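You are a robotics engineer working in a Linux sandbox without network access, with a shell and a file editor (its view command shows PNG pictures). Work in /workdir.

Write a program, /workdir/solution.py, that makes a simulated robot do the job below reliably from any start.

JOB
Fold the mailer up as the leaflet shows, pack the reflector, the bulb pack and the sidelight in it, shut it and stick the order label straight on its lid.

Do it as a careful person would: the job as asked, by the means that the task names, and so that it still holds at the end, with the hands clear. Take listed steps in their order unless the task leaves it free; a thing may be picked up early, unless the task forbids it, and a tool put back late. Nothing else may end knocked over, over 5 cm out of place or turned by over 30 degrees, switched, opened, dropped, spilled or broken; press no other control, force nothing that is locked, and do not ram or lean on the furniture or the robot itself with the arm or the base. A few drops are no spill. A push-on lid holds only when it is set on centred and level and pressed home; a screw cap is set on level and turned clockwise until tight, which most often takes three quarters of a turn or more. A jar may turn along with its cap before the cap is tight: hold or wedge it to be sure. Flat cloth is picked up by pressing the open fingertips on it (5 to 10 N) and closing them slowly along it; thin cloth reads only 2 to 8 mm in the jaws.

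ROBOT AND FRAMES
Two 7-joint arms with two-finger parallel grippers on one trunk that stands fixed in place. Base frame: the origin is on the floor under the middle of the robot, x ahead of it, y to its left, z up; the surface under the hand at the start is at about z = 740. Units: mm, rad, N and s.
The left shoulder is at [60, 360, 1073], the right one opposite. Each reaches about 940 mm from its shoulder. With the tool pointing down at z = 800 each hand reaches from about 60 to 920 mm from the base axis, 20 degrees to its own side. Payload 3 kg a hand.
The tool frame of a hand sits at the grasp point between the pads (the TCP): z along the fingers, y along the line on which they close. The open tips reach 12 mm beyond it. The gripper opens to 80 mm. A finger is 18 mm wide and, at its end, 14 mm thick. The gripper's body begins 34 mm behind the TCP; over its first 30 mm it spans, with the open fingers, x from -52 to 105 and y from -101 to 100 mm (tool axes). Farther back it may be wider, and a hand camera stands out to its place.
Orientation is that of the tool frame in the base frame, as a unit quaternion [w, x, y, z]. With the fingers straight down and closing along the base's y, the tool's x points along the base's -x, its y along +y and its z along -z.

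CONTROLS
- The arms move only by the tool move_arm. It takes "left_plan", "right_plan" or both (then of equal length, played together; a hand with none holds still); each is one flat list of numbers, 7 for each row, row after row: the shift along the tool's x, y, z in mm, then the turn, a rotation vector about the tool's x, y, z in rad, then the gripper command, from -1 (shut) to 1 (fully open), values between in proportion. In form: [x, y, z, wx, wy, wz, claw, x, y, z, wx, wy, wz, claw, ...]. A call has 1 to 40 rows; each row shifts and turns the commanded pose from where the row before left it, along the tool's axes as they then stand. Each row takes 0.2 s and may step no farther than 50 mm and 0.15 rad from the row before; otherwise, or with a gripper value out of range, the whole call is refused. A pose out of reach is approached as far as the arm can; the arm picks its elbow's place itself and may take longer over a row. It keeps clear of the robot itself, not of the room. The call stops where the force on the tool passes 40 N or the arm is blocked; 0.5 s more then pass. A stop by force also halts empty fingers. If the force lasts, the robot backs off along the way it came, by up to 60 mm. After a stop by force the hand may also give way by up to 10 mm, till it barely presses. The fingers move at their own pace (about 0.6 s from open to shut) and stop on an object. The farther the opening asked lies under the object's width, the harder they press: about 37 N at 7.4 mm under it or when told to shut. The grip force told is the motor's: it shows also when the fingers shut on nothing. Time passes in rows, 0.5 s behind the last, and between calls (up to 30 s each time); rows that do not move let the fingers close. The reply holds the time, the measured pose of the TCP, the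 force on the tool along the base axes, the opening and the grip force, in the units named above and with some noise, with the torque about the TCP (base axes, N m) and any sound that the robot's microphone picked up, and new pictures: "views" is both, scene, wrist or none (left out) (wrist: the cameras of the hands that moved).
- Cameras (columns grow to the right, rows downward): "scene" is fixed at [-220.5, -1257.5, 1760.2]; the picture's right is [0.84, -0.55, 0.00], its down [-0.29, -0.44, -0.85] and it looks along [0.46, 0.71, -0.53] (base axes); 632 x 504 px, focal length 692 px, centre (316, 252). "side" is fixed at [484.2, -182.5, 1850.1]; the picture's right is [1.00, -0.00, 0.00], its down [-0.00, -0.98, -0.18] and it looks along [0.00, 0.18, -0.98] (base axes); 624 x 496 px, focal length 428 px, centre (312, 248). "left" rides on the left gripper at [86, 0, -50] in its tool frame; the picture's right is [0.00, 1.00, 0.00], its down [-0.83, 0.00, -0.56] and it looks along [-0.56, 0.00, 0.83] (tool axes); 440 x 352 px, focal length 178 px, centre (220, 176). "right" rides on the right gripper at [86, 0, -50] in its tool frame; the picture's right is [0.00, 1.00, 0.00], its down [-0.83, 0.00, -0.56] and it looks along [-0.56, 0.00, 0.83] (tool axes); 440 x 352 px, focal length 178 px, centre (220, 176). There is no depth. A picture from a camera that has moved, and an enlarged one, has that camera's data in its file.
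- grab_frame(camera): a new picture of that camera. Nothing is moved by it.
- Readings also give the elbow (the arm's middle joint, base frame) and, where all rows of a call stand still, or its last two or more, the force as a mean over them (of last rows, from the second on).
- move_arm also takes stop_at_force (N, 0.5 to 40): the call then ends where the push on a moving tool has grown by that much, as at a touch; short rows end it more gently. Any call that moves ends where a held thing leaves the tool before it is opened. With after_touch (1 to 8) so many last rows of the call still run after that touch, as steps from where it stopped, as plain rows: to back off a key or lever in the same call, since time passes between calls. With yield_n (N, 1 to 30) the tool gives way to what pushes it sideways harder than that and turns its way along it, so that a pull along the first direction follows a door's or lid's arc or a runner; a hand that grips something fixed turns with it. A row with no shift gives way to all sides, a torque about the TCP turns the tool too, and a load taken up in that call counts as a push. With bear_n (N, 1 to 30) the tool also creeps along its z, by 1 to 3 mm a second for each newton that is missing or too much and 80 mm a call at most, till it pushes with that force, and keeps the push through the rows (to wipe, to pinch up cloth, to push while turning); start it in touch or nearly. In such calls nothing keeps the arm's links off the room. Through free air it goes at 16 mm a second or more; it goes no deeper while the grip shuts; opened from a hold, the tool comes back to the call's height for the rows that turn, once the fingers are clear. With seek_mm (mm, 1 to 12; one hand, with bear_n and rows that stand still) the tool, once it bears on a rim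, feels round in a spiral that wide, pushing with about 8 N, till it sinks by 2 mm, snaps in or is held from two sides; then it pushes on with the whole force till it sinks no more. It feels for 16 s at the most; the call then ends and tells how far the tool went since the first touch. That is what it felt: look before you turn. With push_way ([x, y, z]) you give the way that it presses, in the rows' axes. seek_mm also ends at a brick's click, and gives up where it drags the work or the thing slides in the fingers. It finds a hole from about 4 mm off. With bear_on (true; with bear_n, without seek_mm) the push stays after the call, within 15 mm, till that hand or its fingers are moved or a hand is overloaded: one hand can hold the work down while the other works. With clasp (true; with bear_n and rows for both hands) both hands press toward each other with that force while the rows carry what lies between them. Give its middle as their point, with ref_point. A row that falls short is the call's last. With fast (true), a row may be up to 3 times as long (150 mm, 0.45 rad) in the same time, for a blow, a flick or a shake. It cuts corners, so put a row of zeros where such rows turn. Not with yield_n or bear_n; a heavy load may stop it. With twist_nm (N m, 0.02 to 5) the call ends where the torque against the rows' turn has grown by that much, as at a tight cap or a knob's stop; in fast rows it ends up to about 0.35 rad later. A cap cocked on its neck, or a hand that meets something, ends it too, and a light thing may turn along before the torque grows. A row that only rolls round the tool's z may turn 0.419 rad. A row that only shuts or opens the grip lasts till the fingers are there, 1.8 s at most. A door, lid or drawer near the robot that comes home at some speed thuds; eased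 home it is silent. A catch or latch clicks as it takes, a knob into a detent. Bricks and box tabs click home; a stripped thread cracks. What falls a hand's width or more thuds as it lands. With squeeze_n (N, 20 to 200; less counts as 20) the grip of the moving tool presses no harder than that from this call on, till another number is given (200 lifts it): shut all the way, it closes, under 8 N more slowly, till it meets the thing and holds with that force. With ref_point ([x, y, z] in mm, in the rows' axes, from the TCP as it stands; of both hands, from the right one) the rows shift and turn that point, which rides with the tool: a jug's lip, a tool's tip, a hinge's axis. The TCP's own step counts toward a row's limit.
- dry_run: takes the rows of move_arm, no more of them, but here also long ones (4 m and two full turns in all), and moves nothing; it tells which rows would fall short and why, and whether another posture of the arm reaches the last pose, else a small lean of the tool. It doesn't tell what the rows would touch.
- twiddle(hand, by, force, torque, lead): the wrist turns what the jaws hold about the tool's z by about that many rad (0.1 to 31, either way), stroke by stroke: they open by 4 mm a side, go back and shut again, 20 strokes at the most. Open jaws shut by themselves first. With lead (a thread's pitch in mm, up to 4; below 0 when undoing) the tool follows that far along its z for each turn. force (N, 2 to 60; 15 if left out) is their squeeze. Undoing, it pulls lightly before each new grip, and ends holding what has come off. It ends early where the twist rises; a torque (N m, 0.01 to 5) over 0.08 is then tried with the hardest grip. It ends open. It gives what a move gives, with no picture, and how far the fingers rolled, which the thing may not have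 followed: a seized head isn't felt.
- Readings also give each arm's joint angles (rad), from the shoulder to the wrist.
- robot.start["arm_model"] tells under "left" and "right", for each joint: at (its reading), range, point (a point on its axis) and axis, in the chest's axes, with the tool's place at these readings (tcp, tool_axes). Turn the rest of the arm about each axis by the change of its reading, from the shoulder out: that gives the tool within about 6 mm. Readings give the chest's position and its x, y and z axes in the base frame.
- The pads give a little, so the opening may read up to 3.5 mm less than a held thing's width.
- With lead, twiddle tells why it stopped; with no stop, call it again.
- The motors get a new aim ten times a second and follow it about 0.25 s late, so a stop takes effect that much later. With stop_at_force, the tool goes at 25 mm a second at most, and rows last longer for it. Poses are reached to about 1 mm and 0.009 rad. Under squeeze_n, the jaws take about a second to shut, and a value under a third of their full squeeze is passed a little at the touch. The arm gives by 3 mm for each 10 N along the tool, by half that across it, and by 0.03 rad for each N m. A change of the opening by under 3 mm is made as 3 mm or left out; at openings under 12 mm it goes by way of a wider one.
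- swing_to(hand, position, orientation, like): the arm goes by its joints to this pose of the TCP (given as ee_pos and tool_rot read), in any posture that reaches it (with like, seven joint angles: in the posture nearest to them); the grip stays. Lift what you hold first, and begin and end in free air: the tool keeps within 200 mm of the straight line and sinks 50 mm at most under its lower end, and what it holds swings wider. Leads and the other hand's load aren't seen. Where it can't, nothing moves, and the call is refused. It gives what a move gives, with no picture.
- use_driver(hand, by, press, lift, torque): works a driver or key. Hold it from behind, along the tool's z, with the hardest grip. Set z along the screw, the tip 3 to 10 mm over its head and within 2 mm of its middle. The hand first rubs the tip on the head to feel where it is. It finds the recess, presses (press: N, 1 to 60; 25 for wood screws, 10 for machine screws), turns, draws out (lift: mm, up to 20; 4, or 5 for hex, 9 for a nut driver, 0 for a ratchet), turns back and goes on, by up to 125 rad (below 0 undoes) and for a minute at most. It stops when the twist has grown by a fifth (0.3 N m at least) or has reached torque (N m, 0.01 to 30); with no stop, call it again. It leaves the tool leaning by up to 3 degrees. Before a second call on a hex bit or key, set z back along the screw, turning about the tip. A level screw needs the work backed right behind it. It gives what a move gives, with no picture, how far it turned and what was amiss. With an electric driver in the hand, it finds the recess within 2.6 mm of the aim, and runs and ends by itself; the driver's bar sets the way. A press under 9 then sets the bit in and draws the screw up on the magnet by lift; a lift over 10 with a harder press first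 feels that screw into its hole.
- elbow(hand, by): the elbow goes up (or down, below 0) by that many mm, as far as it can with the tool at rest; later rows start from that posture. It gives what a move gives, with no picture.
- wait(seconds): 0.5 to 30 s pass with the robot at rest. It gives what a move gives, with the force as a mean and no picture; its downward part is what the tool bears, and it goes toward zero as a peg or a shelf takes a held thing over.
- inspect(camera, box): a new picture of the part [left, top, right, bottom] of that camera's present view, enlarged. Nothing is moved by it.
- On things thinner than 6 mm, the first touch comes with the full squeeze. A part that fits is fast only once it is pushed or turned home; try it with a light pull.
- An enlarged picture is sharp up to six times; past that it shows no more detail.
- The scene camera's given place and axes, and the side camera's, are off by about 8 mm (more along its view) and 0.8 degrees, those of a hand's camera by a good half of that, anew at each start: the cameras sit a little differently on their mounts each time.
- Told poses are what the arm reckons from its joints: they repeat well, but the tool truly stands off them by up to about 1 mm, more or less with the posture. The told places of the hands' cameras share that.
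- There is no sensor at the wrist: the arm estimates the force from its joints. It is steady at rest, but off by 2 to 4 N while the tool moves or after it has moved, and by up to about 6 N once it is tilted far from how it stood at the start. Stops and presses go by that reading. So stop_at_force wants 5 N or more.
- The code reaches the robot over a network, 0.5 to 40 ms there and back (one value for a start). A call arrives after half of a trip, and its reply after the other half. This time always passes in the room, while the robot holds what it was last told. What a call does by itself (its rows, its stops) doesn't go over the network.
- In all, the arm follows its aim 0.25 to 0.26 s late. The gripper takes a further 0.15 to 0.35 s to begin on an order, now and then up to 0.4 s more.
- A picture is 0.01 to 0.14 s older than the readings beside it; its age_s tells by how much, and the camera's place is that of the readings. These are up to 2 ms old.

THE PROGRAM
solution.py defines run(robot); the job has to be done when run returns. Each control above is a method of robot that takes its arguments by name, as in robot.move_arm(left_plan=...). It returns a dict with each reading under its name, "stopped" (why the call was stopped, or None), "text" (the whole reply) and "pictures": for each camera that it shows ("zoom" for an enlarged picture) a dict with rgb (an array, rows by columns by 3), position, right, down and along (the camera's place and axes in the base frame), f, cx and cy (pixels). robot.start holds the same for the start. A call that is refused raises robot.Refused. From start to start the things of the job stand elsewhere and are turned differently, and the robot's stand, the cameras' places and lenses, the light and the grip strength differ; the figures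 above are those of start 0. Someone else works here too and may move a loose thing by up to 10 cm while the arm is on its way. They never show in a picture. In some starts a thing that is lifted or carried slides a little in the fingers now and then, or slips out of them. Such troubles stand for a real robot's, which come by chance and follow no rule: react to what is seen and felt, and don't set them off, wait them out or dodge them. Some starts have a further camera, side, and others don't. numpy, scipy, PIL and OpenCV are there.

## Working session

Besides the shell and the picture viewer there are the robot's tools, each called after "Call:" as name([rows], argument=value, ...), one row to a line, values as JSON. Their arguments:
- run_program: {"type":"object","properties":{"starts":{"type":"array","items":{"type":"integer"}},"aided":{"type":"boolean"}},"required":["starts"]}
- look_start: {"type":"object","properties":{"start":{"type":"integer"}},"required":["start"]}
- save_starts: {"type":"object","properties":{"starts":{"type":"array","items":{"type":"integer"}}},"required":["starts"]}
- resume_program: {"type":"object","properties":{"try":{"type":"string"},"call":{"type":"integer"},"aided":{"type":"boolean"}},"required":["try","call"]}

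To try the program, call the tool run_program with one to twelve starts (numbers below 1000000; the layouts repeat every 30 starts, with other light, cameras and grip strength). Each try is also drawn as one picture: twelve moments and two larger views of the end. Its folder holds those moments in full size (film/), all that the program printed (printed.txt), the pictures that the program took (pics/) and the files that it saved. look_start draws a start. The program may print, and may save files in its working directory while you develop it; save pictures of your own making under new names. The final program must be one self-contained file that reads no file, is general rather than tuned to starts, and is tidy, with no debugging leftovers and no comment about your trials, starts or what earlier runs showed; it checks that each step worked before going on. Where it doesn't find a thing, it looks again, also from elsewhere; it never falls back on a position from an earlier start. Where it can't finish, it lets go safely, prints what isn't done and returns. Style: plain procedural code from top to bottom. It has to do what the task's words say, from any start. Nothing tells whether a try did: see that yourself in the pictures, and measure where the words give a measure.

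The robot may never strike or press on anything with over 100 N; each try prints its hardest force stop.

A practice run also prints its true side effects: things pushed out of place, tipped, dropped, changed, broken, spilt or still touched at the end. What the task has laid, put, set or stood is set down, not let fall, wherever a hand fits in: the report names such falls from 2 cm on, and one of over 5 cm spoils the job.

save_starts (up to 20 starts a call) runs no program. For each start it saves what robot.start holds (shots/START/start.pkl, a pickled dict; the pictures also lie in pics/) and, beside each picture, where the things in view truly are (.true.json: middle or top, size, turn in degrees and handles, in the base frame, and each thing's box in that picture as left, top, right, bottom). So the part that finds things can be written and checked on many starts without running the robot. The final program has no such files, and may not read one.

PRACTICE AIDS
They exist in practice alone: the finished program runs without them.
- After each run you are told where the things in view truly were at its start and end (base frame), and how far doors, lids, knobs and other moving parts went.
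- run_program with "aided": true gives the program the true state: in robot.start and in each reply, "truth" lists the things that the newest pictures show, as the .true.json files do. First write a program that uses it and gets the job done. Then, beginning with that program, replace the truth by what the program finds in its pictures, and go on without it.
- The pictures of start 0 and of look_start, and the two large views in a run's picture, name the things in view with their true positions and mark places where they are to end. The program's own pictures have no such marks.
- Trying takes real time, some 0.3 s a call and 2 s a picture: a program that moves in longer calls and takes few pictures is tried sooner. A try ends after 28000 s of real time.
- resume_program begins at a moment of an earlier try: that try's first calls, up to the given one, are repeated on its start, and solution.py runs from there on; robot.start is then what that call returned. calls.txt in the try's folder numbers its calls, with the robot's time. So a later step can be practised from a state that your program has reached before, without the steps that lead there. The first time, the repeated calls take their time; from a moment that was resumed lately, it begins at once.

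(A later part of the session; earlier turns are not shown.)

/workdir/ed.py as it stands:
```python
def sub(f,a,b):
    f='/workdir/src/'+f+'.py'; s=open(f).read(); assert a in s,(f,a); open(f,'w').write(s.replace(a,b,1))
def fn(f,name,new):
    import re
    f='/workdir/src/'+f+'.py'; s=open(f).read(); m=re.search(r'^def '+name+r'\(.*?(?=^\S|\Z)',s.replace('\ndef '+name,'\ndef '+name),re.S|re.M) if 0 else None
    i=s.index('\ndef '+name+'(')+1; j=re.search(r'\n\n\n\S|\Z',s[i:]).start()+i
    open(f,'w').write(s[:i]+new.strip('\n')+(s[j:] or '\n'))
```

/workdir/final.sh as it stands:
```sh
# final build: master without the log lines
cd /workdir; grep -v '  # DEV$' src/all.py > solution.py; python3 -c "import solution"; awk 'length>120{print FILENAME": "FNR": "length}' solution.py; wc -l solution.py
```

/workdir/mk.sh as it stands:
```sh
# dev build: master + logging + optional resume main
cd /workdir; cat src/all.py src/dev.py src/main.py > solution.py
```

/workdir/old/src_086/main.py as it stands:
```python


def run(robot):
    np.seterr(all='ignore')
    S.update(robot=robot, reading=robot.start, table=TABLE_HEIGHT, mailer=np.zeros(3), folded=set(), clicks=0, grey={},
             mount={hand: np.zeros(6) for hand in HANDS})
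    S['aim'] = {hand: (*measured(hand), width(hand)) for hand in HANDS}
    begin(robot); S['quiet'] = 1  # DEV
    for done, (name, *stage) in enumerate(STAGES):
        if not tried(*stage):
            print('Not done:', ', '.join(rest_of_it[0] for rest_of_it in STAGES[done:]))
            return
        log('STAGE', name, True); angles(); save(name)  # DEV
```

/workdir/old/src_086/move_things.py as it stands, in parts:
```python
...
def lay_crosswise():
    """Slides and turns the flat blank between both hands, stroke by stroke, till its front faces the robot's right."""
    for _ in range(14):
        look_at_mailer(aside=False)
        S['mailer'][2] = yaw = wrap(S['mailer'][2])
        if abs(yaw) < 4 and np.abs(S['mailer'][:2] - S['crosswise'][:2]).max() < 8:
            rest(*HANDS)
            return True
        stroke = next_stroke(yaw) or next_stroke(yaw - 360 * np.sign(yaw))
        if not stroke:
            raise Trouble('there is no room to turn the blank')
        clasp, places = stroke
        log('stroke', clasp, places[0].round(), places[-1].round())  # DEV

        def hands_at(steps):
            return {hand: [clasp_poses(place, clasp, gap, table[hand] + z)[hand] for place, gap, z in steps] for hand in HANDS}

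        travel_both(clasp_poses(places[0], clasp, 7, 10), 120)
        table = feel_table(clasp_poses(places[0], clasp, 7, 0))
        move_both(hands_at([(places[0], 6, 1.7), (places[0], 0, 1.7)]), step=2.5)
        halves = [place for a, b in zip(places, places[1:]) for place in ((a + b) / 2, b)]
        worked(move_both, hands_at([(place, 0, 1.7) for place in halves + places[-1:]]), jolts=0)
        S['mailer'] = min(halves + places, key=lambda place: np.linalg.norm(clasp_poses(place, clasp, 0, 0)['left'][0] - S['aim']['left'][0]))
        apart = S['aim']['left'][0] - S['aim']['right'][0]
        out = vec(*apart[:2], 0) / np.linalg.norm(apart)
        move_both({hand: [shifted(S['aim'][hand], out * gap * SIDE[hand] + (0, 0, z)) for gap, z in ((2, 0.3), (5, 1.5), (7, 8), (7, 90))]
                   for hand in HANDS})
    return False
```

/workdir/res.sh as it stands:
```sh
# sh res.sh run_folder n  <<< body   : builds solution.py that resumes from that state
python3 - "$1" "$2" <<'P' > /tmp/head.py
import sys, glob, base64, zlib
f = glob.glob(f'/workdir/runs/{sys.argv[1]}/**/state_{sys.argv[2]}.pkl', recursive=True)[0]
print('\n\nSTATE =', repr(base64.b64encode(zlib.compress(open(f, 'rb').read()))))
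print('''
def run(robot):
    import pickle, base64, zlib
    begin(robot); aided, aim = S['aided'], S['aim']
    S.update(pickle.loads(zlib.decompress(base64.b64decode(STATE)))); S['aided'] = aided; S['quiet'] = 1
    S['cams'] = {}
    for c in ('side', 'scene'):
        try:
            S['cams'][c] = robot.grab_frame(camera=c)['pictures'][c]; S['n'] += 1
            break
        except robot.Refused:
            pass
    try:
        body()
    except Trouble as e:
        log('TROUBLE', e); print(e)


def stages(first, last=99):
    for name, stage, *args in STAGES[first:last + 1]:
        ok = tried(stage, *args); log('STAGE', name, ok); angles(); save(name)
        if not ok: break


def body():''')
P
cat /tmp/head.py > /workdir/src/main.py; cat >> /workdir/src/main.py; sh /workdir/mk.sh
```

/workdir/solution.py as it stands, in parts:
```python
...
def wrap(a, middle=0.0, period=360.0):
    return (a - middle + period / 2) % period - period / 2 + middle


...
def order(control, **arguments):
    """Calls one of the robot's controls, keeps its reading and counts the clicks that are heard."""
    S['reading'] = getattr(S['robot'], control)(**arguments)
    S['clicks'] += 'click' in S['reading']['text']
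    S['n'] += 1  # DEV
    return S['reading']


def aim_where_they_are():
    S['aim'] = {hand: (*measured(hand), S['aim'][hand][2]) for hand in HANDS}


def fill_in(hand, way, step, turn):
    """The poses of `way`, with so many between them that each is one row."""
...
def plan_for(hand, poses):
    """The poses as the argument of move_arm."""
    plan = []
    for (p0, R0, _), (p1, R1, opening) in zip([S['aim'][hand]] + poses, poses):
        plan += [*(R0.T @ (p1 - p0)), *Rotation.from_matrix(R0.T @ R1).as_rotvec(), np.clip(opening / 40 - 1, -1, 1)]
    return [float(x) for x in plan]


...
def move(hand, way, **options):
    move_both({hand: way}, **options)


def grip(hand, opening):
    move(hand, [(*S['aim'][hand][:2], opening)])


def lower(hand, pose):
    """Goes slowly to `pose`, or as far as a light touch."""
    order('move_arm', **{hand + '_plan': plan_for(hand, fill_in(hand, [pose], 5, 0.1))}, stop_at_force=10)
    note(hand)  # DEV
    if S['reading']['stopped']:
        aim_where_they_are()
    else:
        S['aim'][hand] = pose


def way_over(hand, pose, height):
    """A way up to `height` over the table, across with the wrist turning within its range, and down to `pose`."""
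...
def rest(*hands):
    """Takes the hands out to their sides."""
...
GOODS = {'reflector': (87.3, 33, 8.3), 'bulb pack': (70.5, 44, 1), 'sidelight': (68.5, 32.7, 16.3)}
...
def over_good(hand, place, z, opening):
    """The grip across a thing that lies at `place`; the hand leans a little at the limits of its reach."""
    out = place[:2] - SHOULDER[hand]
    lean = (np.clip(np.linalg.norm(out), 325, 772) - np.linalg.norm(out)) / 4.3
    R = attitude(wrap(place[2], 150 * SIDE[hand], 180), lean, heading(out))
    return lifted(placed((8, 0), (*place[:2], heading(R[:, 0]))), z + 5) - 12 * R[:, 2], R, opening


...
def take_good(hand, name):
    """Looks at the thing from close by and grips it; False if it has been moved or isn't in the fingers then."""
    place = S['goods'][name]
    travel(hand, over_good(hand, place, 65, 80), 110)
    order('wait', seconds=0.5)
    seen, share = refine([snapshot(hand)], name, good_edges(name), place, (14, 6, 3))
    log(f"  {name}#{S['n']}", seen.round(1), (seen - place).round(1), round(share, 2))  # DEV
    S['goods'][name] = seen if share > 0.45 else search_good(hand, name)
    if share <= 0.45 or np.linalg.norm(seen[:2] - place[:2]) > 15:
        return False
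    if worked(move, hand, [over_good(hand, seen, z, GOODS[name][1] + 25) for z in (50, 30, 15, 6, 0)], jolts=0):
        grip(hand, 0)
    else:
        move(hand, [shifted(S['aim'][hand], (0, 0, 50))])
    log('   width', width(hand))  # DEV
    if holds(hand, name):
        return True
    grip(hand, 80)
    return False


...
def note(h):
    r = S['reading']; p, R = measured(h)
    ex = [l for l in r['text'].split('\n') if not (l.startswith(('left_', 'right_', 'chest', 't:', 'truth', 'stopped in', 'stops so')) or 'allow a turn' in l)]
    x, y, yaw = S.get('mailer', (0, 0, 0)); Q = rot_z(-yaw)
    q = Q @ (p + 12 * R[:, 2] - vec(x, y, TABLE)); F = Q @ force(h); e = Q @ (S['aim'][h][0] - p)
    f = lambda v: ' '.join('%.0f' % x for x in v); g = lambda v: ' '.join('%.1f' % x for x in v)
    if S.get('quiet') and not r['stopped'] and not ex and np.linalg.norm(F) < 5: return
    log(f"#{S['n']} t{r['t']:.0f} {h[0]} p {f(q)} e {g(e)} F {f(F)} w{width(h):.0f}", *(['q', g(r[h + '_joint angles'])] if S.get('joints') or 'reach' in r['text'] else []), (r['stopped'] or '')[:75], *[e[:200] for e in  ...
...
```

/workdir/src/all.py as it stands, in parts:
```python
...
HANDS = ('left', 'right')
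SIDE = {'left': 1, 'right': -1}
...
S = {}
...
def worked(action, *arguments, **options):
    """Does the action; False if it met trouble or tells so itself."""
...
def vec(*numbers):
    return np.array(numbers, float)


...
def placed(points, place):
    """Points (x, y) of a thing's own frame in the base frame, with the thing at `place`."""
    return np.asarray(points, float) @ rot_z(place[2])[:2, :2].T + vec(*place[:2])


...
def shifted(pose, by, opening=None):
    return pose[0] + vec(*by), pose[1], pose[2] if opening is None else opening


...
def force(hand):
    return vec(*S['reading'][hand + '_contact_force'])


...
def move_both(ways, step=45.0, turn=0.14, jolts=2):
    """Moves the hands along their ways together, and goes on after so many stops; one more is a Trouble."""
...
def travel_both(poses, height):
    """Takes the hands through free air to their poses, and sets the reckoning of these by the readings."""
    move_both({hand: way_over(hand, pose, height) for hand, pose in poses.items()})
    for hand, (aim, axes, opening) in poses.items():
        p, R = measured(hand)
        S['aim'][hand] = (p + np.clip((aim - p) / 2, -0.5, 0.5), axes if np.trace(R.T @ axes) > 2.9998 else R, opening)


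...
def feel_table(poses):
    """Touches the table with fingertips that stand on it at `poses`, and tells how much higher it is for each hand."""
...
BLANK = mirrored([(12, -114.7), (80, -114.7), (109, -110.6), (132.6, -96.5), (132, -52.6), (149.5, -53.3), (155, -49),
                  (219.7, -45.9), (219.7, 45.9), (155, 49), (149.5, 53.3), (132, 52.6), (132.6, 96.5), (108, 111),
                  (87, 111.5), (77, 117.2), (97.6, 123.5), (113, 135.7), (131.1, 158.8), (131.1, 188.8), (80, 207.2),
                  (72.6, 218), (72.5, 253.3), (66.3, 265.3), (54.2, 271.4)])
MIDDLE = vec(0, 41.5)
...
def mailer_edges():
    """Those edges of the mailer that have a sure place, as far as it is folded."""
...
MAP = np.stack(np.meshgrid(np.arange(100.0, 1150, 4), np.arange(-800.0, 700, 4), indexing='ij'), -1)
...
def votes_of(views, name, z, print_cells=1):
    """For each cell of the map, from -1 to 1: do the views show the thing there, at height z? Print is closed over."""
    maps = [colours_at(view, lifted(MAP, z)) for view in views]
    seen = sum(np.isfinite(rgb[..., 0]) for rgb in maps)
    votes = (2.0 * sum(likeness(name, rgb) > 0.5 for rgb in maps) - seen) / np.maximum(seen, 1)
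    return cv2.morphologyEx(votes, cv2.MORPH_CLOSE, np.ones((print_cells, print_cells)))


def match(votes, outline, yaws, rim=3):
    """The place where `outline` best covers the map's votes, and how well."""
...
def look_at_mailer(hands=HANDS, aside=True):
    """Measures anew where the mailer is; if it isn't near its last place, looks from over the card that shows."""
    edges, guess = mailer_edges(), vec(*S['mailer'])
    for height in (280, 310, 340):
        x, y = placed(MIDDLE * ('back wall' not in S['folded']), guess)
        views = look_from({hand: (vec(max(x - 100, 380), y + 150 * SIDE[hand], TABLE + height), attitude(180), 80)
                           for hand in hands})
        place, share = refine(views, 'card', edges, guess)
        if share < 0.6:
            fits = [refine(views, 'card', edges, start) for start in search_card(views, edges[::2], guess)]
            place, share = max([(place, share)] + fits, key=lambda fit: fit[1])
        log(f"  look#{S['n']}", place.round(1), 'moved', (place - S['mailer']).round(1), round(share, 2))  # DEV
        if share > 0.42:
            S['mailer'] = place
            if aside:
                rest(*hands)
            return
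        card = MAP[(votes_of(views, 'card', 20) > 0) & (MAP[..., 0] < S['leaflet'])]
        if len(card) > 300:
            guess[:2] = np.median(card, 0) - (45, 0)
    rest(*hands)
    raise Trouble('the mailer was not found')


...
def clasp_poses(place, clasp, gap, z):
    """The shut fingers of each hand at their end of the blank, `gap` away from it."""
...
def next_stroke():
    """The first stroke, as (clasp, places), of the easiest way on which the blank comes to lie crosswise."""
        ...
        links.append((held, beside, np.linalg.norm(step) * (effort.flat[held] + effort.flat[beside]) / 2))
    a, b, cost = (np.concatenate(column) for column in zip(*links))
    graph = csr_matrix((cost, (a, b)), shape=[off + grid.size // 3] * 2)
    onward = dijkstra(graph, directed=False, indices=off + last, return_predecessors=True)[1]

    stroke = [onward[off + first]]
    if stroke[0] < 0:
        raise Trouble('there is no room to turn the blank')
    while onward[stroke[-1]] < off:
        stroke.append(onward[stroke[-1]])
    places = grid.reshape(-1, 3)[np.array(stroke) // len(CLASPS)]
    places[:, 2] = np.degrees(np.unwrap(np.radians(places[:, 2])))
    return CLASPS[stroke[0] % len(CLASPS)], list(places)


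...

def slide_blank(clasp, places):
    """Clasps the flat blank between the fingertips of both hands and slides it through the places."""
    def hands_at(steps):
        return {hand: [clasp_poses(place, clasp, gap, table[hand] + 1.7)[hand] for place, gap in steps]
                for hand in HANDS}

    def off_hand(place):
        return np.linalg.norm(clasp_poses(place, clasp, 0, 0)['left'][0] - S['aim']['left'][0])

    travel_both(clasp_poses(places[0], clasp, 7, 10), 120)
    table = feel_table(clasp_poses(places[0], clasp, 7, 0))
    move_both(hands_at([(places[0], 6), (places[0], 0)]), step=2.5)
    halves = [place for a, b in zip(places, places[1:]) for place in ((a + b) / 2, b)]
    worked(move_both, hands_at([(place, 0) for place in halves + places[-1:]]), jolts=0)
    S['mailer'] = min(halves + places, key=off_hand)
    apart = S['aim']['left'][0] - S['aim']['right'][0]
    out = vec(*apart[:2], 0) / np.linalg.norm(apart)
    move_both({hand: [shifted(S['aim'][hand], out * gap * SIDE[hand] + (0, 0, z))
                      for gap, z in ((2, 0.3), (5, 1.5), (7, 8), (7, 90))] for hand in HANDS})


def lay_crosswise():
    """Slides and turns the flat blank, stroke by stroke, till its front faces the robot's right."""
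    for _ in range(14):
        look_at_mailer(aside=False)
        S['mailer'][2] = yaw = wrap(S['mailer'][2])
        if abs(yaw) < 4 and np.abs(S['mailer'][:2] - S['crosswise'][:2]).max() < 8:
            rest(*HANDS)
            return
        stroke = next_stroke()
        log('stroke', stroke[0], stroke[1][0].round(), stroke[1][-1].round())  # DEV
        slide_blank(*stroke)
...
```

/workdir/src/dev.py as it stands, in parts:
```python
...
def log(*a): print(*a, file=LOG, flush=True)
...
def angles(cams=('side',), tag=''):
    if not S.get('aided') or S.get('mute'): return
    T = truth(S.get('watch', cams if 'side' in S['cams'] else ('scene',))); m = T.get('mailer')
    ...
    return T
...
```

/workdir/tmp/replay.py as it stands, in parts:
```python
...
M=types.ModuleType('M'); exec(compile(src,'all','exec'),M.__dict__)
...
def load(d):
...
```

```bash
cd /workdir && cat > /tmp/body.txt <<'E'
    S['quiet'] = 1
    look_at_mailer(aside=False)
    clasp, places = next_stroke()
    def hands_at(steps):
        return {hand: [clasp_poses(place, clasp, gap, table[hand] + 1.7)[hand] for place, gap in steps] for hand in HANDS}
    def squeeze():
        apart = S['aim']['left'][0] - S['aim']['right'][0]
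        return (force('left') - force('right')) @ apart / np.linalg.norm(apart) / 2
    travel_both(clasp_poses(places[0], clasp, 7, 10), 120)
    table = feel_table(clasp_poses(places[0], clasp, 7, 0))
    move_both(hands_at([(places[0], 6)] + [(places[0], 2)] * 3), step=2.5)
    log('free', squeeze())
    for gap in (1, 0.5, 0, -0.5, -1, -1.5, -2, -2.5):
        move_both(hands_at([(places[0], gap)] * 3))
        log(gap, round(squeeze(), 1))
    angles()
    for a, b in zip(places, places[1:]):
        S['mailer'] = b
        move_both(hands_at([((a + b) / 2, gap), (b, gap)]))
        s = squeeze()
        if S['n'] % 3 == 0: angles(tag=str(b.round()) + ' %.1f' % s)
E
sh res.sh 090_start24 46 < /tmp/body.txt
```

```text
(no output)
```

Call:
resume_program(try="090_start24", call=46, aided=true)

```text
start 24: the program ran to its end; ended at 114 s after 46 calls; force stops 0; side effects: sp mailer right front ear is still touched; sp mailer left front ear is still touched; picture: runs/092_start24/film.png
truly, at the start (base frame, mm): mailer middle [459.0, -301.0, 742.0], turned 123.0 degrees; reflector middle [485.0, 289.0, 748.0], turned -30.0 degrees; mailer inside top [456.0, -303.0, 743.0], turned 123.0 degrees; bulb pack middle [621.0, 130.0, 748.0], turned 164.0 degrees; sidelight middle [623.0, -51.0, 748.0], turned -154.0 degrees; order label middle [478.0, -568.0, 816.0], turned -91.0 degrees; mailer left back ear middle [450.0, -436.0, 742.0], turned to 0.0 degrees (shut 90.0, open 0.0); mailer back wall middle [389.0, -347.0, 742.0], turned to -0.0 degrees (shut 90.0, open 0.0); mailer left lid wing middle [377.0, -475.0, 742.0], turned to 0.0 degrees (shut 90.0, open 0.0); mailer left outer wall middle [525.0, -401.0, 742.0], turned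 to 0.0 degrees (shut 90.0, open 0.0); mailer left wall top middle [544.0, -431.0, 742.0], turned to -0.0 degrees (shut 90.0, open 0.0); mailer lid middle [321.0, -392.0, 742.0], turned to -0.0 degrees (shut 90.0, open 0.0); label feeder middle [532.0, -569.0, 777.0], turned -91.0 degrees; mailer left inner wall middle [563.0, -459.0, 742.0], turned to -0.0 degrees (shut 90.0, open 0.0); mailer left front ear middle [586.0, -346.0, 741.0], turned to -0.0 degrees (shut 90.0, open 0.0); mailer tuck flap middle [257.0, -434.0, 741.0], turned to -0.0 degrees (shut 90.0, open 0.0)
truly, at the end (base frame, mm): mailer middle [528.0, -100.0, 741.0], turned 46.0 degrees; mailer inside top [525.0, -98.0, 743.0], turned 46.0 degrees; bulb pack middle [631.0, 270.0, 748.0], turned -180.0 degrees; sidelight middle [810.0, 211.0, 748.0], turned 179.0 degrees; order label middle [478.0, -568.0, 816.0], turned -91.0 degrees; mailer right front ear middle [661.0, -80.0, 742.0], turned to 1.5 degrees (shut 90.0, open 0.0); mailer left front ear middle [512.0, -234.0, 742.0], turned to 0.0 degrees (shut 90.0, open 0.0); mailer left wall top middle [420.0, -212.0, 742.0], turned to 0.0 degrees (shut 90.0, open 0.0); mailer left outer wall middle [444.0, -187.0, 742.0], turned to 0.0 degrees (shut 90.0, open 0.0); mailer right wall top middle [635.0, 11.0, 742.0], turned to 0.0 degrees (shut 90.0, open 0.0); mailer right outer wall middle [611.0, -14.0, 742.0], turned to 0.0 degrees (shut 90.0, open 0.0); mailer left inner wall middle [397.0, -236.0, 742.0], turned to 0.0 degrees (shut 90.0, open 0.0); mailer right inner wall middle [659.0, 35.0, 742.0], turned to 0.0 degrees (shut 90.0, open 0.0); mailer front wall middle [587.0, -158.0, 742.0], turned to 0.0 degrees (shut 90.0, open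 0.0); mailer left back ear middle [394.0, -121.0, 742.0], turned to 0.1 degrees (shut 90.0, open 0.0); mailer right back ear middle [544.0, 34.0, 742.0], turned to 0.0 degrees (shut 90.0, open 0.0)
truly, parts that move: mailer left back ear turns from 90 (shut) to 0 (open) degrees: 0 at the start, 0 to 0.1 on the way, 0.1 at the end; mailer back wall turns from 90 (shut) to 0 (open) degrees: -0 at the start, -0 to -0 on the way, -0 at the end; mailer left lid wing turns from 90 (shut) to 0 (open) degrees: 0 at the start, 0 to 0 on the way, 0 at the end; mailer left outer wall turns from 90 (shut) to 0 (open) degrees: 0 at the start, 0 to 0.1 on the way, 0 at the end; mailer left wall top turns from 90 (shut) to 0 (open) degrees: -0 at the start, -0 to -0 on the way, 0 at the end; mailer lid turns from 90 (shut) to 0 (open) degrees: -0 at the start, -0 to -0 on the way, -0 at the end; mailer left inner wall turns from 90 (shut) to 0 (open) degrees: -0 at the start, -0 to -0 on the way, 0 at the end; mailer left front ear turns from 90 (shut) to 0 (open) degrees: -0 at the start, -0.1 to 1.2 on the way, 0 at the end
```

```bash
cd /workdir && cut -c1-120 runs/$(ls runs | tail -1)/log.txt | sed 's/ w0 $//' | awk '!/^#/ || NR%5==0'
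```

```text
  look#50 [ 457.5 -301.7  123.3] moved [-0.  -0.3 -0. ] 0.8
    table [0.2, -0.2]
free -0.011300438831099168
1 0.3
0.5 0.4
0 0.9
-0.5 1.0
-1 3.0
-1.5 3.4
-2 4.6
#63 t97 l p 144 -77 1 e -1.8 1.0 0.9 F 8 1 4
-2.5 6.2
   #64  (459, -301, 123, 0) 
   #67 [ 458. -273.  122.] 4.3 (460, -273, 122, 0) 
   #70 [ 461. -249.  112.] 3.6 (463, -249, 113, 0) 
   #73 [ 463. -225.  104.] 1.7 (465, -225, 104, 0) 
   #76 [ 479. -201.   94.] 2.6 (481, -202, 95, 0) 
   #79 [ 509. -178.   86.] 2.5 (511, -179, 86, 0) 
   #82 [ 538. -154.   76.] 3.1 (540, -156, 77, 0) rfe=2
   #85 [ 536. -130.   68.] 3.9 (537, -132, 68, 0) rfe=2
   #88 [ 533. -106.   58.] 3.4 (534, -108, 59, 0) rfe=2
   #91 [529. -96.  50.] 4.6 (530, -98, 51, 0) 
```

```bash
cd /workdir && python3 - <<'E'
from ed import *
fn('all','slide_blank','''
def slide_blank(clasp, places):
    """Clasps the flat blank lightly between the fingertips of both hands and slides it through the places."""
    def hands_at(way, gap):
        return {hand: [clasp_poses(place, clasp, gap, table[hand] + 1.7)[hand] for place in way] for hand in HANDS}

    def outward():
        apart = S['aim']['left'][0] - S['aim']['right'][0]
        return vec(*apart[:2], 0) / np.linalg.norm(apart)

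    def squeeze_at(gap):
        move_both(hands_at(places[:1] * 3, gap), step=2.5)
        return (force('left') - force('right')) @ outward() / 2

    def off_hand(place):
        return np.linalg.norm(clasp_poses(place, clasp, 0, 0)['left'][0] - S['aim']['left'][0])

    travel_both(clasp_poses(places[0], clasp, 7, 10), 120)
    table = feel_table(clasp_poses(places[0], clasp, 7, 0))
    free = squeeze_at(4)
    for gap in (0, -0.7, -1.4, -2, -2.5):
        if squeeze_at(gap) > free + 4.5:
            break
        log('   squeeze', gap, round((force('left') - force('right')) @ outward() / 2 - free, 1)); angles()  # DEV
    halves = [place for a, b in zip(places, places[1:]) for place in ((a + b) / 2, b)]
    worked(move_both, hands_at(halves + places[-1:], gap), jolts=0)
    log('   carried at', gap, round((force('left') - force('right')) @ outward() / 2 - free, 1)); angles()  # DEV
    S['mailer'] = min(halves + places, key=off_hand)
    move_both({hand: [shifted(S['aim'][hand], outward() * out * SIDE[hand] + (0, 0, z))
                      for out, z in ((3, 0.3), (7, 1.5), (9, 8), (9, 90))] for hand in HANDS})
''')
sub('all',"    while onward[stroke[-1]] < off:\n","    while onward[stroke[-1]] < off and len(stroke) < 14:\n")
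sub('all',"""        card = MAP[(votes_of(views, 'card', 20) > 0) & (MAP[..., 0] < S['leaflet'])]
        if len(card) > 300:
            guess[:2] = np.median(card, 0) - (45, 0)
""","""        votes = votes_of(views, 'card', 20 * flat) * (MAP[..., 0] < S['leaflet'])
        if flat:
            guess = match(votes, BLANK, guess[2] + np.arange(-180, 180, 4), 8)[0]
        elif (votes > 0).sum() > 300:
            guess[:2] = np.median(MAP[votes > 0], 0) - (45, 0)
""".replace("20 * flat","3 if flat else 20"))
sub('all',"""    edges, guess = mailer_edges(), vec(*S['mailer'])
""","""    edges, guess, flat = mailer_edges(), vec(*S['mailer']), 'back wall' not in S['folded']
""")
sub('all',"placed(MIDDLE * ('back wall' not in S['folded']), guess)","placed(MIDDLE * flat, guess)")
E
cat > tmp/lost.py <<'E'
from replay import *
import pickle
d='/workdir/runs/090_start24'; load(d); S=M.S
R=S['robot']; print(R.f['right'])
for h in M.HANDS: R.f[h]=[f for f in R.f[h] if int(f.split('/')[-1][:3])>=71]
S['mailer']=M.vec(527,-99,45); M.rest=lambda *a:None
M.look_at_mailer(); print(S['mailer'])
E
python3 tmp/lost.py | tail -1; printf '\nSTAGES = STAGES[:3]\n' > src/main.py; sh mk.sh
```

```text
[ 348.6 -177.3  126.9]
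```

Call:
run_program(starts=[24,43,7,28], aided=true)

```text
start 24: the program ran to its end; ended at 245 s after 151 calls; force stops 0; side effects: none; picture: runs/093_start24/film.png
truly, at the start (base frame, mm): mailer middle [459.0, -301.0, 742.0], turned 123.0 degrees; reflector middle [485.0, 289.0, 748.0], turned -30.0 degrees; mailer inside top [456.0, -303.0, 743.0], turned 123.0 degrees; bulb pack middle [621.0, 130.0, 748.0], turned 164.0 degrees; sidelight middle [623.0, -51.0, 748.0], turned -154.0 degrees; order label middle [478.0, -568.0, 816.0], turned -91.0 degrees; mailer left back ear middle [450.0, -436.0, 742.0], turned to 0.0 degrees (shut 90.0, open 0.0); mailer back wall middle [389.0, -347.0, 742.0], turned to -0.0 degrees (shut 90.0, open 0.0); mailer left lid wing middle [377.0, -475.0, 742.0], turned to 0.0 degrees (shut 90.0, open 0.0); mailer left outer wall middle [525.0, -401.0, 742.0], turned to 0.0 degrees (shut 90.0, open 0.0); mailer left wall top middle [544.0, -431.0, 742.0], turned to -0.0 degrees (shut 90.0, open 0.0); mailer lid middle [321.0, -392.0, 742.0], turned to -0.0 degrees (shut 90.0, open 0.0); label feeder middle [532.0, -569.0, 777.0], turned -91.0 degrees; mailer left inner wall middle [563.0, -459.0, 742.0], turned to -0.0 degrees (shut 90.0, open 0.0); mailer left front ear middle [586.0, -346.0, 741.0], turned to -0.0 degrees (shut 90.0, open 0.0); mailer tuck flap middle [257.0, -434.0, 741.0], turned to -0.0 degrees (shut 90.0, open 0.0)
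truly, at the end (base frame, mm): mailer middle [514.0, -80.0, 742.0], turned 0.0 degrees; reflector middle [390.0, 285.0, 748.0], turned -1.0 degrees; mailer inside top [514.0, -76.0, 743.0], turned 0.0 degrees; bulb pack middle [632.0, 269.0, 748.0], turned 180.0 degrees; sidelight middle [810.0, 211.0, 748.0], turned 179.0 degrees; order label middle [478.0, -568.0, 816.0], turned -91.0 degrees; label feeder middle [532.0, -569.0, 777.0], turned -91.0 degrees; mailer tuck flap middle [514.0, 162.0, 742.0], turned to -0.1 degrees (shut 90.0, open 0.0); mailer lid middle [514.0, 84.0, 742.0], turned to 0.2 degrees (shut 90.0, open 0.0); mailer left lid wing middle [414.0, 84.0, 742.0], turned to 0.0 degrees (shut 90.0, open 0.0); mailer right lid wing middle [614.0, 84.0, 742.0], turned to 0.1 degrees (shut 90.0, open 0.0); mailer front wall middle [514.0, -135.0, 773.0], turned to 84.1 degrees (shut 90.0, open 0.0); mailer back wall middle [514.0, 3.0, 741.0], turned to 0.0 degrees (shut 90.0, open 0.0); mailer left front ear middle [407.0, -137.0, 771.0], turned to -5.0 degrees (shut 90.0, open 0.0); mailer left back ear middle [406.0, 1.0, 742.0], turned to 1.2 degrees (shut 90.0, open 0.0); mailer right front ear middle [622.0, -137.0, 771.0], turned to -5.0 degrees (shut 90.0, open 0.0)
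truly, parts that move: mailer left back ear turns from 90 (shut) to 0 (open) degrees: 0 at the start, 0 to 2 on the way, 1.2 at the end; mailer back wall turns from 90 (shut) to 0 (open) degrees: -0 at the start, -0 to 0.1 on the way, 0 at the end; mailer left lid wing turns from 90 (shut) to 0 (open) degrees: 0 at the start, 0 to 0.1 on the way, 0 at the end; mailer left outer wall turns from 90 (shut) to 0 (open) degrees: 0 at the start, 0 to 0 on the way, 0 at the end; mailer left wall top turns from 90 (shut) to 0 (open) degrees: -0 at the start, -0 to -0 on the way, 0 at the end; mailer lid turns from 90 (shut) to 0 (open) degrees: -0 at the start, -0 to 0.3 on the way, 0.2 at the end; mailer left inner wall turns from 90 (shut) to 0 (open) degrees: -0 at the start, -0 to -0 on the way, 0 at the end; mailer left front ear turns from 90 (shut) to 0 (open) degrees: -0 at the start, -16.9 to 1 on the way, -5 at the end
Done: finding the things
Done: making room
Trouble in move_both: a pose is out of reach
Done: the front wall

start 43: the program ran to its end; ended at 198 s after 119 calls; force stops 0; side effects: none; picture: runs/093_start43/film.png
truly, at the start (base frame, mm): mailer middle [638.0, -58.0, 741.0], turned -180.0 degrees; reflector middle [595.0, 225.0, 748.0], turned 28.0 degrees; mailer inside top [638.0, -62.0, 743.0], turned -180.0 degrees; bulb pack middle [730.0, 257.0, 748.0], turned -164.0 degrees; sidelight middle [542.0, 378.0, 748.0], turned 48.0 degrees; order label middle [521.0, -472.0, 816.0], turned -78.0 degrees; mailer right back ear middle [531.0, -140.0, 741.0], turned to 0.0 degrees (shut 90.0, open 0.0); mailer right lid wing middle [538.0, -222.0, 741.0], turned to 0.0 degrees (shut 90.0, open 0.0); mailer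 back wall middle [638.0, -141.0, 741.0], turned to -0.0 degrees (shut 90.0, open 0.0); mailer right outer wall middle [518.0, -58.0, 741.0], turned to -0.0 degrees (shut 90.0, open 0.0); mailer lid middle [638.0, -222.0, 741.0], turned to -0.0 degrees (shut 90.0, open 0.0); mailer right wall top middle [483.0, -58.0, 741.0], turned to -0.0 degrees (shut 90.0, open 0.0); mailer right inner wall middle [449.0, -58.0, 741.0], turned to -0.0 degrees (shut 90.0, open 0.0); mailer tuck flap middle [638.0, -300.0, 741.0], turned to -0.0 degrees (shut 90.0, open 0.0); mailer right front ear middle [531.0, 23.0, 741.0], turned to -0.0 degrees (shut 90.0, open 0.0); mailer left back ear middle [746.0, -139.0, 741.0], turned to 0.0 degrees (shut 90.0, open 0.0)
truly, at the end (base frame, mm): mailer middle [613.0, -81.0, 742.0], turned -1.0 degrees; reflector middle [684.0, 374.0, 748.0], turned 0.0 degrees; mailer inside top [613.0, -77.0, 743.0], turned -1.0 degrees; bulb pack middle [730.0, 257.0, 748.0], turned -164.0 degrees; sidelight middle [564.0, 389.0, 748.0], turned -1.0 degrees; order label middle [521.0, -472.0, 816.0], turned -78.0 degrees; label feeder middle [574.0, -461.0, 777.0], turned -78.0 degrees; mailer tuck flap middle [616.0, 161.0, 742.0], turned to -0.1 degrees (shut 90.0, open 0.0); mailer left lid wing middle [515.0, 85.0, 742.0], turned to 0.1 degrees (shut 90.0, open 0.0); mailer lid middle [615.0, 84.0, 742.0], turned to 0.2 degrees (shut 90.0, open 0.0); mailer left front ear middle [505.0, -137.0, 771.0], turned to -10.4 degrees (shut 90.0, open 0.0); mailer left back ear middle [506.0, 2.0, 742.0], turned to 1.2 degrees (shut 90.0, open 0.0); mailer front wall middle [612.0, -134.0, 773.0], turned to 85.7 degrees (shut 90.0, open 0.0); mailer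 back wall middle [614.0, 2.0, 741.0], turned to 0.0 degrees (shut 90.0, open 0.0); mailer right lid wing middle [715.0, 82.0, 742.0], turned to 0.1 degrees (shut 90.0, open 0.0); mailer left outer wall middle [493.0, -79.0, 742.0], turned to 0.0 degrees (shut 90.0, open 0.0)
truly, parts that move: mailer right back ear turns from 90 (shut) to 0 (open) degrees: 0 at the start, 0 to 1.9 on the way, 1.2 at the end; mailer right lid wing turns from 90 (shut) to 0 (open) degrees: 0 at the start, 0 to 0.1 on the way, 0.1 at the end; mailer back wall turns from 90 (shut) to 0 (open) degrees: -0 at the start, -0 to 0.1 on the way, 0 at the end; mailer right outer wall turns from 90 (shut) to 0 (open) degrees: -0 at the start, -0 to 0.1 on the way, 0 at the end; mailer lid turns from 90 (shut) to 0 (open) degrees: -0 at the start, -0 to 0.4 on the way, 0.2 at the end; mailer right wall top turns from 90 (shut) to 0 (open) degrees: -0 at the start, -0 to -0 on the way, 0 at the end; mailer right inner wall turns from 90 (shut) to 0 (open) degrees: -0 at the start, -0 to -0 on the way, -0 at the end; mailer tuck flap turns from 90 (shut) to 0 (open) degrees: -0 at the start, -0.1 to -0 on the way, -0.1 at the end
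Done: finding the things
Done: making room
Done: the front wall

start 7: the program ran to its end; ended at 207 s after 118 calls; force stops 0; side effects: none; picture: runs/093_start7/film.png
truly, at the start (base frame, mm): mailer middle [556.0, -207.0, 741.0], turned 131.0 degrees; reflector middle [318.0, 174.0, 748.0], turned 85.0 degrees; mailer inside top [553.0, -210.0, 743.0], turned 131.0 degrees; bulb pack middle [328.0, 13.0, 748.0], turned -46.0 degrees; sidelight middle [500.0, 117.0, 748.0], turned -110.0 degrees; order label middle [422.0, -600.0, 816.0], turned -77.0 degrees; mailer right inner wall middle [432.0, -65.0, 741.0], turned to -0.0 degrees (shut 90.0, open 0.0); mailer right front ear middle [547.0, -72.0, 741.0], turned to -0.0 degrees (shut 90.0, open 0.0); mailer right wall top middle [454.0, -90.0, 741.0], turned to -0.0 degrees (shut 90.0, open 0.0); mailer right outer wall middle [477.0, -117.0, 741.0], turned to -0.0 degrees (shut 90.0, open 0.0); mailer left lid wing middle [498.0, -391.0, 741.0], turned to 0.0 degrees (shut 90.0, open 0.0); mailer left back ear middle [565.0, -342.0, 741.0], turned to 0.0 degrees (shut 90.0, open 0.0); mailer lid middle [432.0, -315.0, 741.0], turned to -0.0 degrees (shut 90.0, open 0.0); mailer back wall middle [493.0, -262.0, 741.0], turned to -0.0 degrees (shut 90.0, open 0.0); mailer tuck flap middle [373.0, -366.0, 741.0], turned to -0.0 degrees (shut 90.0, open 0.0); mailer left outer wall middle [635.0, -298.0, 741.0], turned to -0.0 degrees (shut 90.0, open 0.0)
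truly, at the end (base frame, mm): mailer middle [461.0, -69.0, 742.0], turned 0.0 degrees; reflector middle [396.0, 390.0, 748.0], turned 180.0 degrees; mailer inside top [461.0, -65.0, 743.0], turned 0.0 degrees; bulb pack middle [562.0, 375.0, 748.0], turned 0.0 degrees; sidelight middle [591.0, 271.0, 748.0], turned 0.0 degrees; order label middle [422.0, -600.0, 816.0], turned -77.0 degrees; mailer tuck flap middle [462.0, 173.0, 742.0], turned to -0.1 degrees (shut 90.0, open 0.0); label feeder middle [474.0, -588.0, 777.0], turned -77.0 degrees; mailer lid middle [462.0, 95.0, 742.0], turned to 0.2 degrees (shut 90.0, open 0.0); mailer right lid wing middle [562.0, 95.0, 742.0], turned to 0.1 degrees (shut 90.0, open 0.0); mailer left lid wing middle [362.0, 96.0, 742.0], turned to 0.0 degrees (shut 90.0, open 0.0); mailer front wall middle [461.0, -123.0, 773.0], turned to 85.3 degrees (shut 90.0, open 0.0); mailer back wall middle [461.0, 14.0, 741.0], turned to 0.0 degrees (shut 90.0, open 0.0); mailer right front ear middle [568.0, -127.0, 771.0], turned to -9.3 degrees (shut 90.0, open 0.0); mailer right back ear middle [569.0, 12.0, 742.0], turned to 1.2 degrees (shut 90.0, open 0.0); mailer left front ear middle [354.0, -126.0, 771.0], turned to -9.3 degrees (shut 90.0, open 0.0)
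truly, parts that move: mailer right inner wall turns from 90 (shut) to 0 (open) degrees: -0 at the start, -0 to -0 on the way, 0 at the end; mailer right front ear turns from 90 (shut) to 0 (open) degrees: -0 at the start, -22.5 to 0.2 on the way, -9.3 at the end; mailer right wall top turns from 90 (shut) to 0 (open) degrees: -0 at the start, -0 to -0 on the way, -0 at the end; mailer right outer wall turns from 90 (shut) to 0 (open) degrees: -0 at the start, -0 to 0.1 on the way, 0 at the end; mailer left lid wing turns from 90 (shut) to 0 (open) degrees: 0 at the start, 0 to 0 on the way, 0 at the end; mailer left back ear turns from 90 (shut) to 0 (open) degrees: 0 at the start, 0 to 1.3 on the way, 1.2 at the end; mailer lid turns from 90 (shut) to 0 (open) degrees: -0 at the start, -0 to 0.3 on the way, 0.2 at the end; mailer back wall turns from 90 (shut) to 0 (open) degrees: -0 at the start, -0 to 0.1 on the way, 0 at the end
Done: finding the things
Done: making room
Done: the front wall

start 28: the program ran to its end; ended at 227 s after 137 calls; force stops 3, the hardest at 44 N; side effects: none; picture: runs/093_start28/film.png
truly, at the start (base frame, mm): mailer middle [466.0, -78.0, 741.0], turned -142.0 degrees; reflector middle [323.0, 195.0, 748.0], turned 12.0 degrees; mailer inside top [468.0, -81.0, 743.0], turned -142.0 degrees; bulb pack middle [572.0, 197.0, 748.0], turned 138.0 degrees; sidelight middle [450.0, 155.0, 748.0], turned 46.0 degrees; order label middle [441.0, -506.0, 816.0], turned -62.0 degrees; mailer right back ear middle [432.0, -209.0, 741.0], turned to 0.0 degrees (shut 90.0, open 0.0); mailer right lid wing middle [489.0, -269.0, 741.0], turned to 0.0 degrees (shut 90.0, open 0.0); mailer back wall middle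 [517.0, -143.0, 741.0], turned to -0.0 degrees (shut 90.0, open 0.0); mailer lid middle [568.0, -207.0, 741.0], turned to -0.0 degrees (shut 90.0, open 0.0); mailer right outer wall middle [372.0, -152.0, 741.0], turned to -0.0 degrees (shut 90.0, open 0.0); mailer right wall top middle [344.0, -174.0, 741.0], turned to -0.0 degrees (shut 90.0, open 0.0); mailer tuck flap middle [616.0, -268.0, 741.0], turned to -0.0 degrees (shut 90.0, open 0.0); mailer right inner wall middle [318.0, -195.0, 741.0], turned to -0.0 degrees (shut 90.0, open 0.0); mailer left lid wing middle [646.0, -145.0, 741.0], turned to 0.0 degrees (shut 90.0, open 0.0); mailer left back ear middle [601.0, -76.0, 741.0], turned to 0.0 degrees (shut 90.0, open 0.0)
truly, at the end (base frame, mm): mailer middle [466.0, -73.0, 742.0], turned 0.0 degrees; reflector middle [400.0, 390.0, 748.0], turned 0.0 degrees; mailer inside top [466.0, -69.0, 743.0], turned 0.0 degrees; bulb pack middle [598.0, 270.0, 748.0], turned 180.0 degrees; sidelight middle [550.0, 376.0, 748.0], turned -1.0 degrees; order label middle [441.0, -506.0, 816.0], turned -62.0 degrees; label feeder middle [489.0, -480.0, 777.0], turned -62.0 degrees; mailer tuck flap middle [468.0, 169.0, 742.0], turned to -0.0 degrees (shut 90.0, open 0.0); mailer lid middle [467.0, 92.0, 742.0], turned to 0.3 degrees (shut 90.0, open 0.0); mailer right lid wing middle [567.0, 91.0, 742.0], turned to 0.0 degrees (shut 90.0, open 0.0); mailer left lid wing middle [367.0, 92.0, 742.0], turned to 0.1 degrees (shut 90.0, open 0.0); mailer front wall middle [465.0, -127.0, 773.0], turned to 85.0 degrees (shut 90.0, open 0.0); mailer back wall middle [466.0, 10.0, 741.0], turned to -0.0 degrees (shut 90.0, open 0.0); mailer right front ear middle [573.0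, -131.0, 771.0], turned to -8.6 degrees (shut 90.0, open 0.0); mailer right back ear middle [574.0, 8.0, 742.0], turned to 1.3 degrees (shut 90.0, open 0.0); mailer left front ear middle [358.0, -130.0, 771.0], turned to -8.6 degrees (shut 90.0, open 0.0)
truly, parts that move: mailer right back ear turns from 90 (shut) to 0 (open) degrees: 0 at the start, 0 to 1.9 on the way, 1.3 at the end; mailer right lid wing turns from 90 (shut) to 0 (open) degrees: 0 at the start, 0 to 0.1 on the way, 0 at the end; mailer back wall turns from 90 (shut) to 0 (open) degrees: -0 at the start, -0 to 0.1 on the way, -0 at the end; mailer lid turns from 90 (shut) to 0 (open) degrees: -0 at the start, -0 to 0.4 on the way, 0.3 at the end; mailer right outer wall turns from 90 (shut) to 0 (open) degrees: -0 at the start, -0 to -0 on the way, 0 at the end; mailer right wall top turns from 90 (shut) to 0 (open) degrees: -0 at the start, -0 to -0 on the way, 0 at the end; mailer tuck flap turns from 90 (shut) to 0 (open) degrees: -0 at the start, -0 to -0 on the way, -0 at the end; mailer right inner wall turns from 90 (shut) to 0 (open) degrees: -0 at the start, -0 to -0 on the way, 0 at the end
Done: finding the things
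Trouble in make_room: the arm met something
Done: making room
Done: the front wall
```

```bash
cd /workdir && k=$(ls runs | tail -1 | cut -d_ -f1); for d in runs/${k}_*; do echo == $d; sed -n '/STAGE making room/,$p' $d/log.txt | grep -E "^stroke|squeeze|carried|look#|TROUBLE|stopped|reach|^   #.*=" | cut -c1-110 | sed 's/^stroke (((\([^)]*\)), ([^)]*)), /S \1 /; s/look#[0-9]* \[.*\] moved/moved/; s/   squeeze/ q/' | tr '\n' ';' | sed 's/;S /\nS /g; s/  */ /g'; echo; done
```

```text
== runs/093_start24
 moved [-0.1 -0.4 0. ] 0.8
S 131.5, -76 ((90, 0), (90, 0))) [ 457. -302. 123.] [ 537. -142. 72.]; q 0 0.3; q -0.7 2.9; q -1.4 4.4; carried at -2 4.2; moved [ 0.3 -1.8 0.6] 0.96
S 131.5, 78 ((90, 0), (90, 0))) [ 537. -144. 73.] [ 527. -116. 45.]; q 0 0.8; q -0.7 2.0; q -1.4 4.0; carried at -2 0.8; moved [ 14.2 -33.1 17.1] 0.95
S 131.5, 78 ((90, 0), (90, 0))) [ 541. -149. 62.] [ 534. -144. 45.]; q 0 -0.2; q -0.7 2.2; q -1.4 3.4; q -2 3.4;#111 t166 l p 162 42 1 e -2.1 -0.6 0.7 F 4 -1 -0 w0 q 0.1 0.8 0.5 1.8 -0.6 0.6 0.2 right hand out of reach, a;#111 t166 r p -116 121 3 e 3.5 4.3 -0.1 F -5 2 0 w0 q 2.8 -0.4 -2.6 2.7 -1.1 0.2 2.1 right hand out of reach,;TROUBLE move_both a pose is out of reach; carried at -2.5 5.0; #112 (537, -145, 47, 0) lbe=2; moved [ 2.7 -2.6 1.5] 0.95
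S 26, 269.2 ((90, 0), (90, 0))) [ 537. -147. 47.] [514. -80. 0.]; q 0 2.7; carried at -0.7 4.8; moved [-0.2 -0.6 0.3] 0.93; #142 (514, -80, 0, 0) fw=141 lfe=-12 rfe=-12; moved [-0.8 0.2 -0.1] 0.87; #151 (514, -80, 0, 0) fw=84 lfe=-5 rfe=-5;
== runs/093_start28
 moved [-0.1 -0.1 -0. ] 0.94
S -131.5, 78 ((0, 5), (0, 5))) [ 466. -78. -142.] [395. -99. -86.]; q 0 2.6; q -0.7 3.9; carried at -1.4 3.0; #84 (400, -96, -87, 0) rbe=2; moved [ 5.5 2.7 -1.8] 0.94
S -131.5, 78 ((90, 0), (90, 0))) [400. -96. -87.] [427. -79. -45.]; q 0 2.7; carried at -0.7 2.4; moved [ 0.1 -1.4 0.1] 0.95
S 26, 269.2 ((90, 0), (90, 0))) [427. -80. -45.] [466. -73. 0.]; q 0 3.1; carried at -0.7 3.1; moved [ 0.5 -0.8 0.1] 0.92; #129 (466, -73, 0, 0) fw=143 lfe=-15 rfe=-15; moved [-0.1 0.9 -0.3] 0.86; #137 (466, -73, 0, 0) fw=85 lfe=-9 rfe=-9;
== runs/093_start43
 moved [0. 0.3 0. ] 0.91
S -46, -113.3 ((90, 0), (90, 0))) [ 638. -58. -180.] [ 555. -40. -135.]; q 0 3.0; carried at -0.7 5.4; moved [ 0.6 1. -0.1] 0.93
S -131.5, 78 ((90, 0), (90, 0))) [ 555. -39. -135.] [544. -75. -81.]; q 0 1.1; q -0.7 2.8; carried at -1.4 3.9; moved [-1.2 -1.1 -0.4] 0.91
S -131.5, 78 ((90, 0), (90, 0))) [542. -76. -81.] [554. -99. -45.]; q 0 2.9; q -0.7 4.3; carried at -1.4 4.8; #80 (553, -100, -45, 0) rbe=2; moved [-0.5 -0.8 -0.1] 0.92
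S -26, 269.2 ((90, 0), (90, 0))) [ 554. -100. -45.] [614. -80. 0.]; q 0 2.6; q -0.7 3.6; carried at -1.4 6.8; moved [-1. -1.9 -0.1] 0.92; #111 (613, -81, -1, 0) fw=144 lfe=-17 rfe=-17; moved [ 0.5 1.3 -0.7] 0.85; #119 (613, -81, -1, 0) fw=86 lfe=-10;
== runs/093_start7
 moved [-0.2 0.3 -0. ] 0.95
S 131.5, 78 ((90, 0), (90, 0))) [ 556. -206. 131.] [ 517. -108. 76.]; q 0 2.5; q -0.7 4.0; carried at -1.4 4.9; moved [ 0.1 1.4 -0.1] 0.96
S 131.5, 78 ((90, 0), (90, 0))) [ 517. -106. 76.] [491. -96. 45.]; q 0 2.9; q -0.7 2.9; carried at -1.4 5.1; moved [0.2 1.4 0.1] 0.96
S 26, 269.2 ((90, 0), (90, 0))) [492. -95. 45.] [462. -70. 0.]; q 0 2.9; q -0.7 4.5; carried at -1.4 6.6; moved [-0.5 0.6 0.2] 0.93; #110 (461, -69, 0, 0) fw=143 lfe=-16 rfe=-16; moved [ 0.3 1. -0.5] 0.89; #118 (461, -69, 0, 0) fw=85 lfe=-9 rfe=-9;
```

```bash
cd /workdir && sed -n '/STAGE finding/,/STAGE making/p' runs/093_start28/log.txt | cut -c1-150 | grep -v "^#.* r p"
```

```text
STAGE finding the things True
   #16  (466, -78, -142, 0) 
SAVE finding the things n=16 {'folded': set(), 'mailer': [466.19, -78.39, -141.7]}
[466.  -72.8   0. ] [490.   0. -90.]
  reflector#19 [324.  195.3  11.4] [ 0.  -0.7  1.4] 0.99
   width 34.2
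  bulb pack#28 [571.5 196.9 -41.6] [-0.5  0.9 -1.6] 0.99
#29 t38 l p -252 -159 14 e 0.3 0.0 -9.2 F 3 -6 24 w69 
#30 t39 l p -246 -156 16 e -5.3 -2.6 -10.5 F 1 1 2 w22 stopped in row 1 (left hand): the force on the tool passed its limit at 40 
#31 t40 l p -248 -155 16 e -3.3 -3.2 -10.6 F -2 2 3 w21 stopped in row 1 (left hand): the force on the tool passed its limit at 42 
#32 t41 l p -249 -156 16 e -2.7 -3.0 -10.5 F 1 2 2 w1 stopped in row 1 (left hand): the force on the tool passed its limit at 44 
TROUBLE make_room the arm met something
FAILED make_room ()
   #33  (466, -78, -142, 0) 
  look#43 [ 466.3  -78.  -141.7] moved [0.1 0.4 0. ] 0.94
[466.  -72.8   0. ] [490.   0. -90.]
  bulb pack#47 [566.3 199.6 -64.6] [ -5.2   2.7 -23.1] 0.1
  search bulb pack [548. 156. -70.] 0.8869778
  bulb pack#53 [545.3 157.5 -68.3] [-0.6  0.3  0. ] 0.99
   width 42.1
  sidelight#62 [450.6 156.1  46.3] [-1.4  0.1 -3.7] 1.0
   width 33.8
STAGE making room True
```

```bash
cd /workdir && python3 - <<'E'
from ed import *
sub('all',"""    if worked(move, hand, [over_good(hand, seen, z, GOODS[name][1] + 25) for z in (50, 30, 15, 6, 0)], jolts=0):
        grip(hand, 0)
    else:
        move(hand, [shifted(S['aim'][hand], (0, 0, 50))])
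""","""    way_down = [over_good(hand, seen, z, GOODS[name][1] + 25) for z in (50, 30, 16, 0)]
    move(hand, way_down[:-1])
    if lower(hand, way_down[-1]):
        grip(hand, 0)
    else:
        move(hand, way_down[:1])
""")
fn('all','lower','''
def lower(hand, pose):
    """Goes slowly to `pose`; False if a light touch ends it earlier."""
    order('move_arm', **{hand + '_plan': plan_for(hand, fill_in(hand, [pose], 5, 0.1))}, stop_at_force=10)
    note(hand)  # DEV
    if S['reading']['stopped']:
        aim_where_they_are()
        return False
    S['aim'][hand] = pose
    return True
''')
sub('all',"""        look_at_mailer(aside=False)
        S['mailer'][2] = yaw = wrap(S['mailer'][2])
        if abs(yaw) < 4 and np.abs(S['mailer'][:2] - S['crosswise'][:2]).max() < 8:
            rest(*HANDS)
            return
        stroke = next_stroke()
        log('stroke', stroke[0], stroke[1][0].round(), stroke[1][-1].round())  # DEV
        slide_blank(*stroke)
""","""        look_at_mailer()
        S['mailer'][2] = yaw = wrap(S['mailer'][2])
        if abs(yaw) < 4 and np.abs(S['mailer'][:2] - S['crosswise'][:2]).max() < 8:
            return
        slide_blank(*next_stroke())
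""")
sub('all',"""    travel_both(clasp_poses(places[0], clasp, 7, 10), 120)
""","""    log('stroke', clasp, places[0].round(), places[-1].round())  # DEV
    travel_both(clasp_poses(places[0], clasp, 7, 10), 120)
""")
sub('all',"""        log('   squeeze', gap, round((force('left') - force('right')) @ outward() / 2 - free, 1)); angles()  # DEV
""","")
E
: > src/main.py; sh final.sh; grep -n "aside=" solution.py
```

```text
1448 solution.py
591:def look_at_mailer(hands=HANDS, aside=True):
915:def wall_grip(hand, opening, z=45.0, y=0.0, tilt=0.0, aside=25.0):
922:def take_front_wall(hand, aside=25.0):
924:        return wall_grip(hand, opening, y=y, aside=aside)
946:        way.append(wall_grip(hand, 0, 46.5, aside=0))
947:    move(hand, way + [wall_grip(hand, 0, 44, aside=0)])
1385:    look_at_mailer(['left'], aside=False)
```

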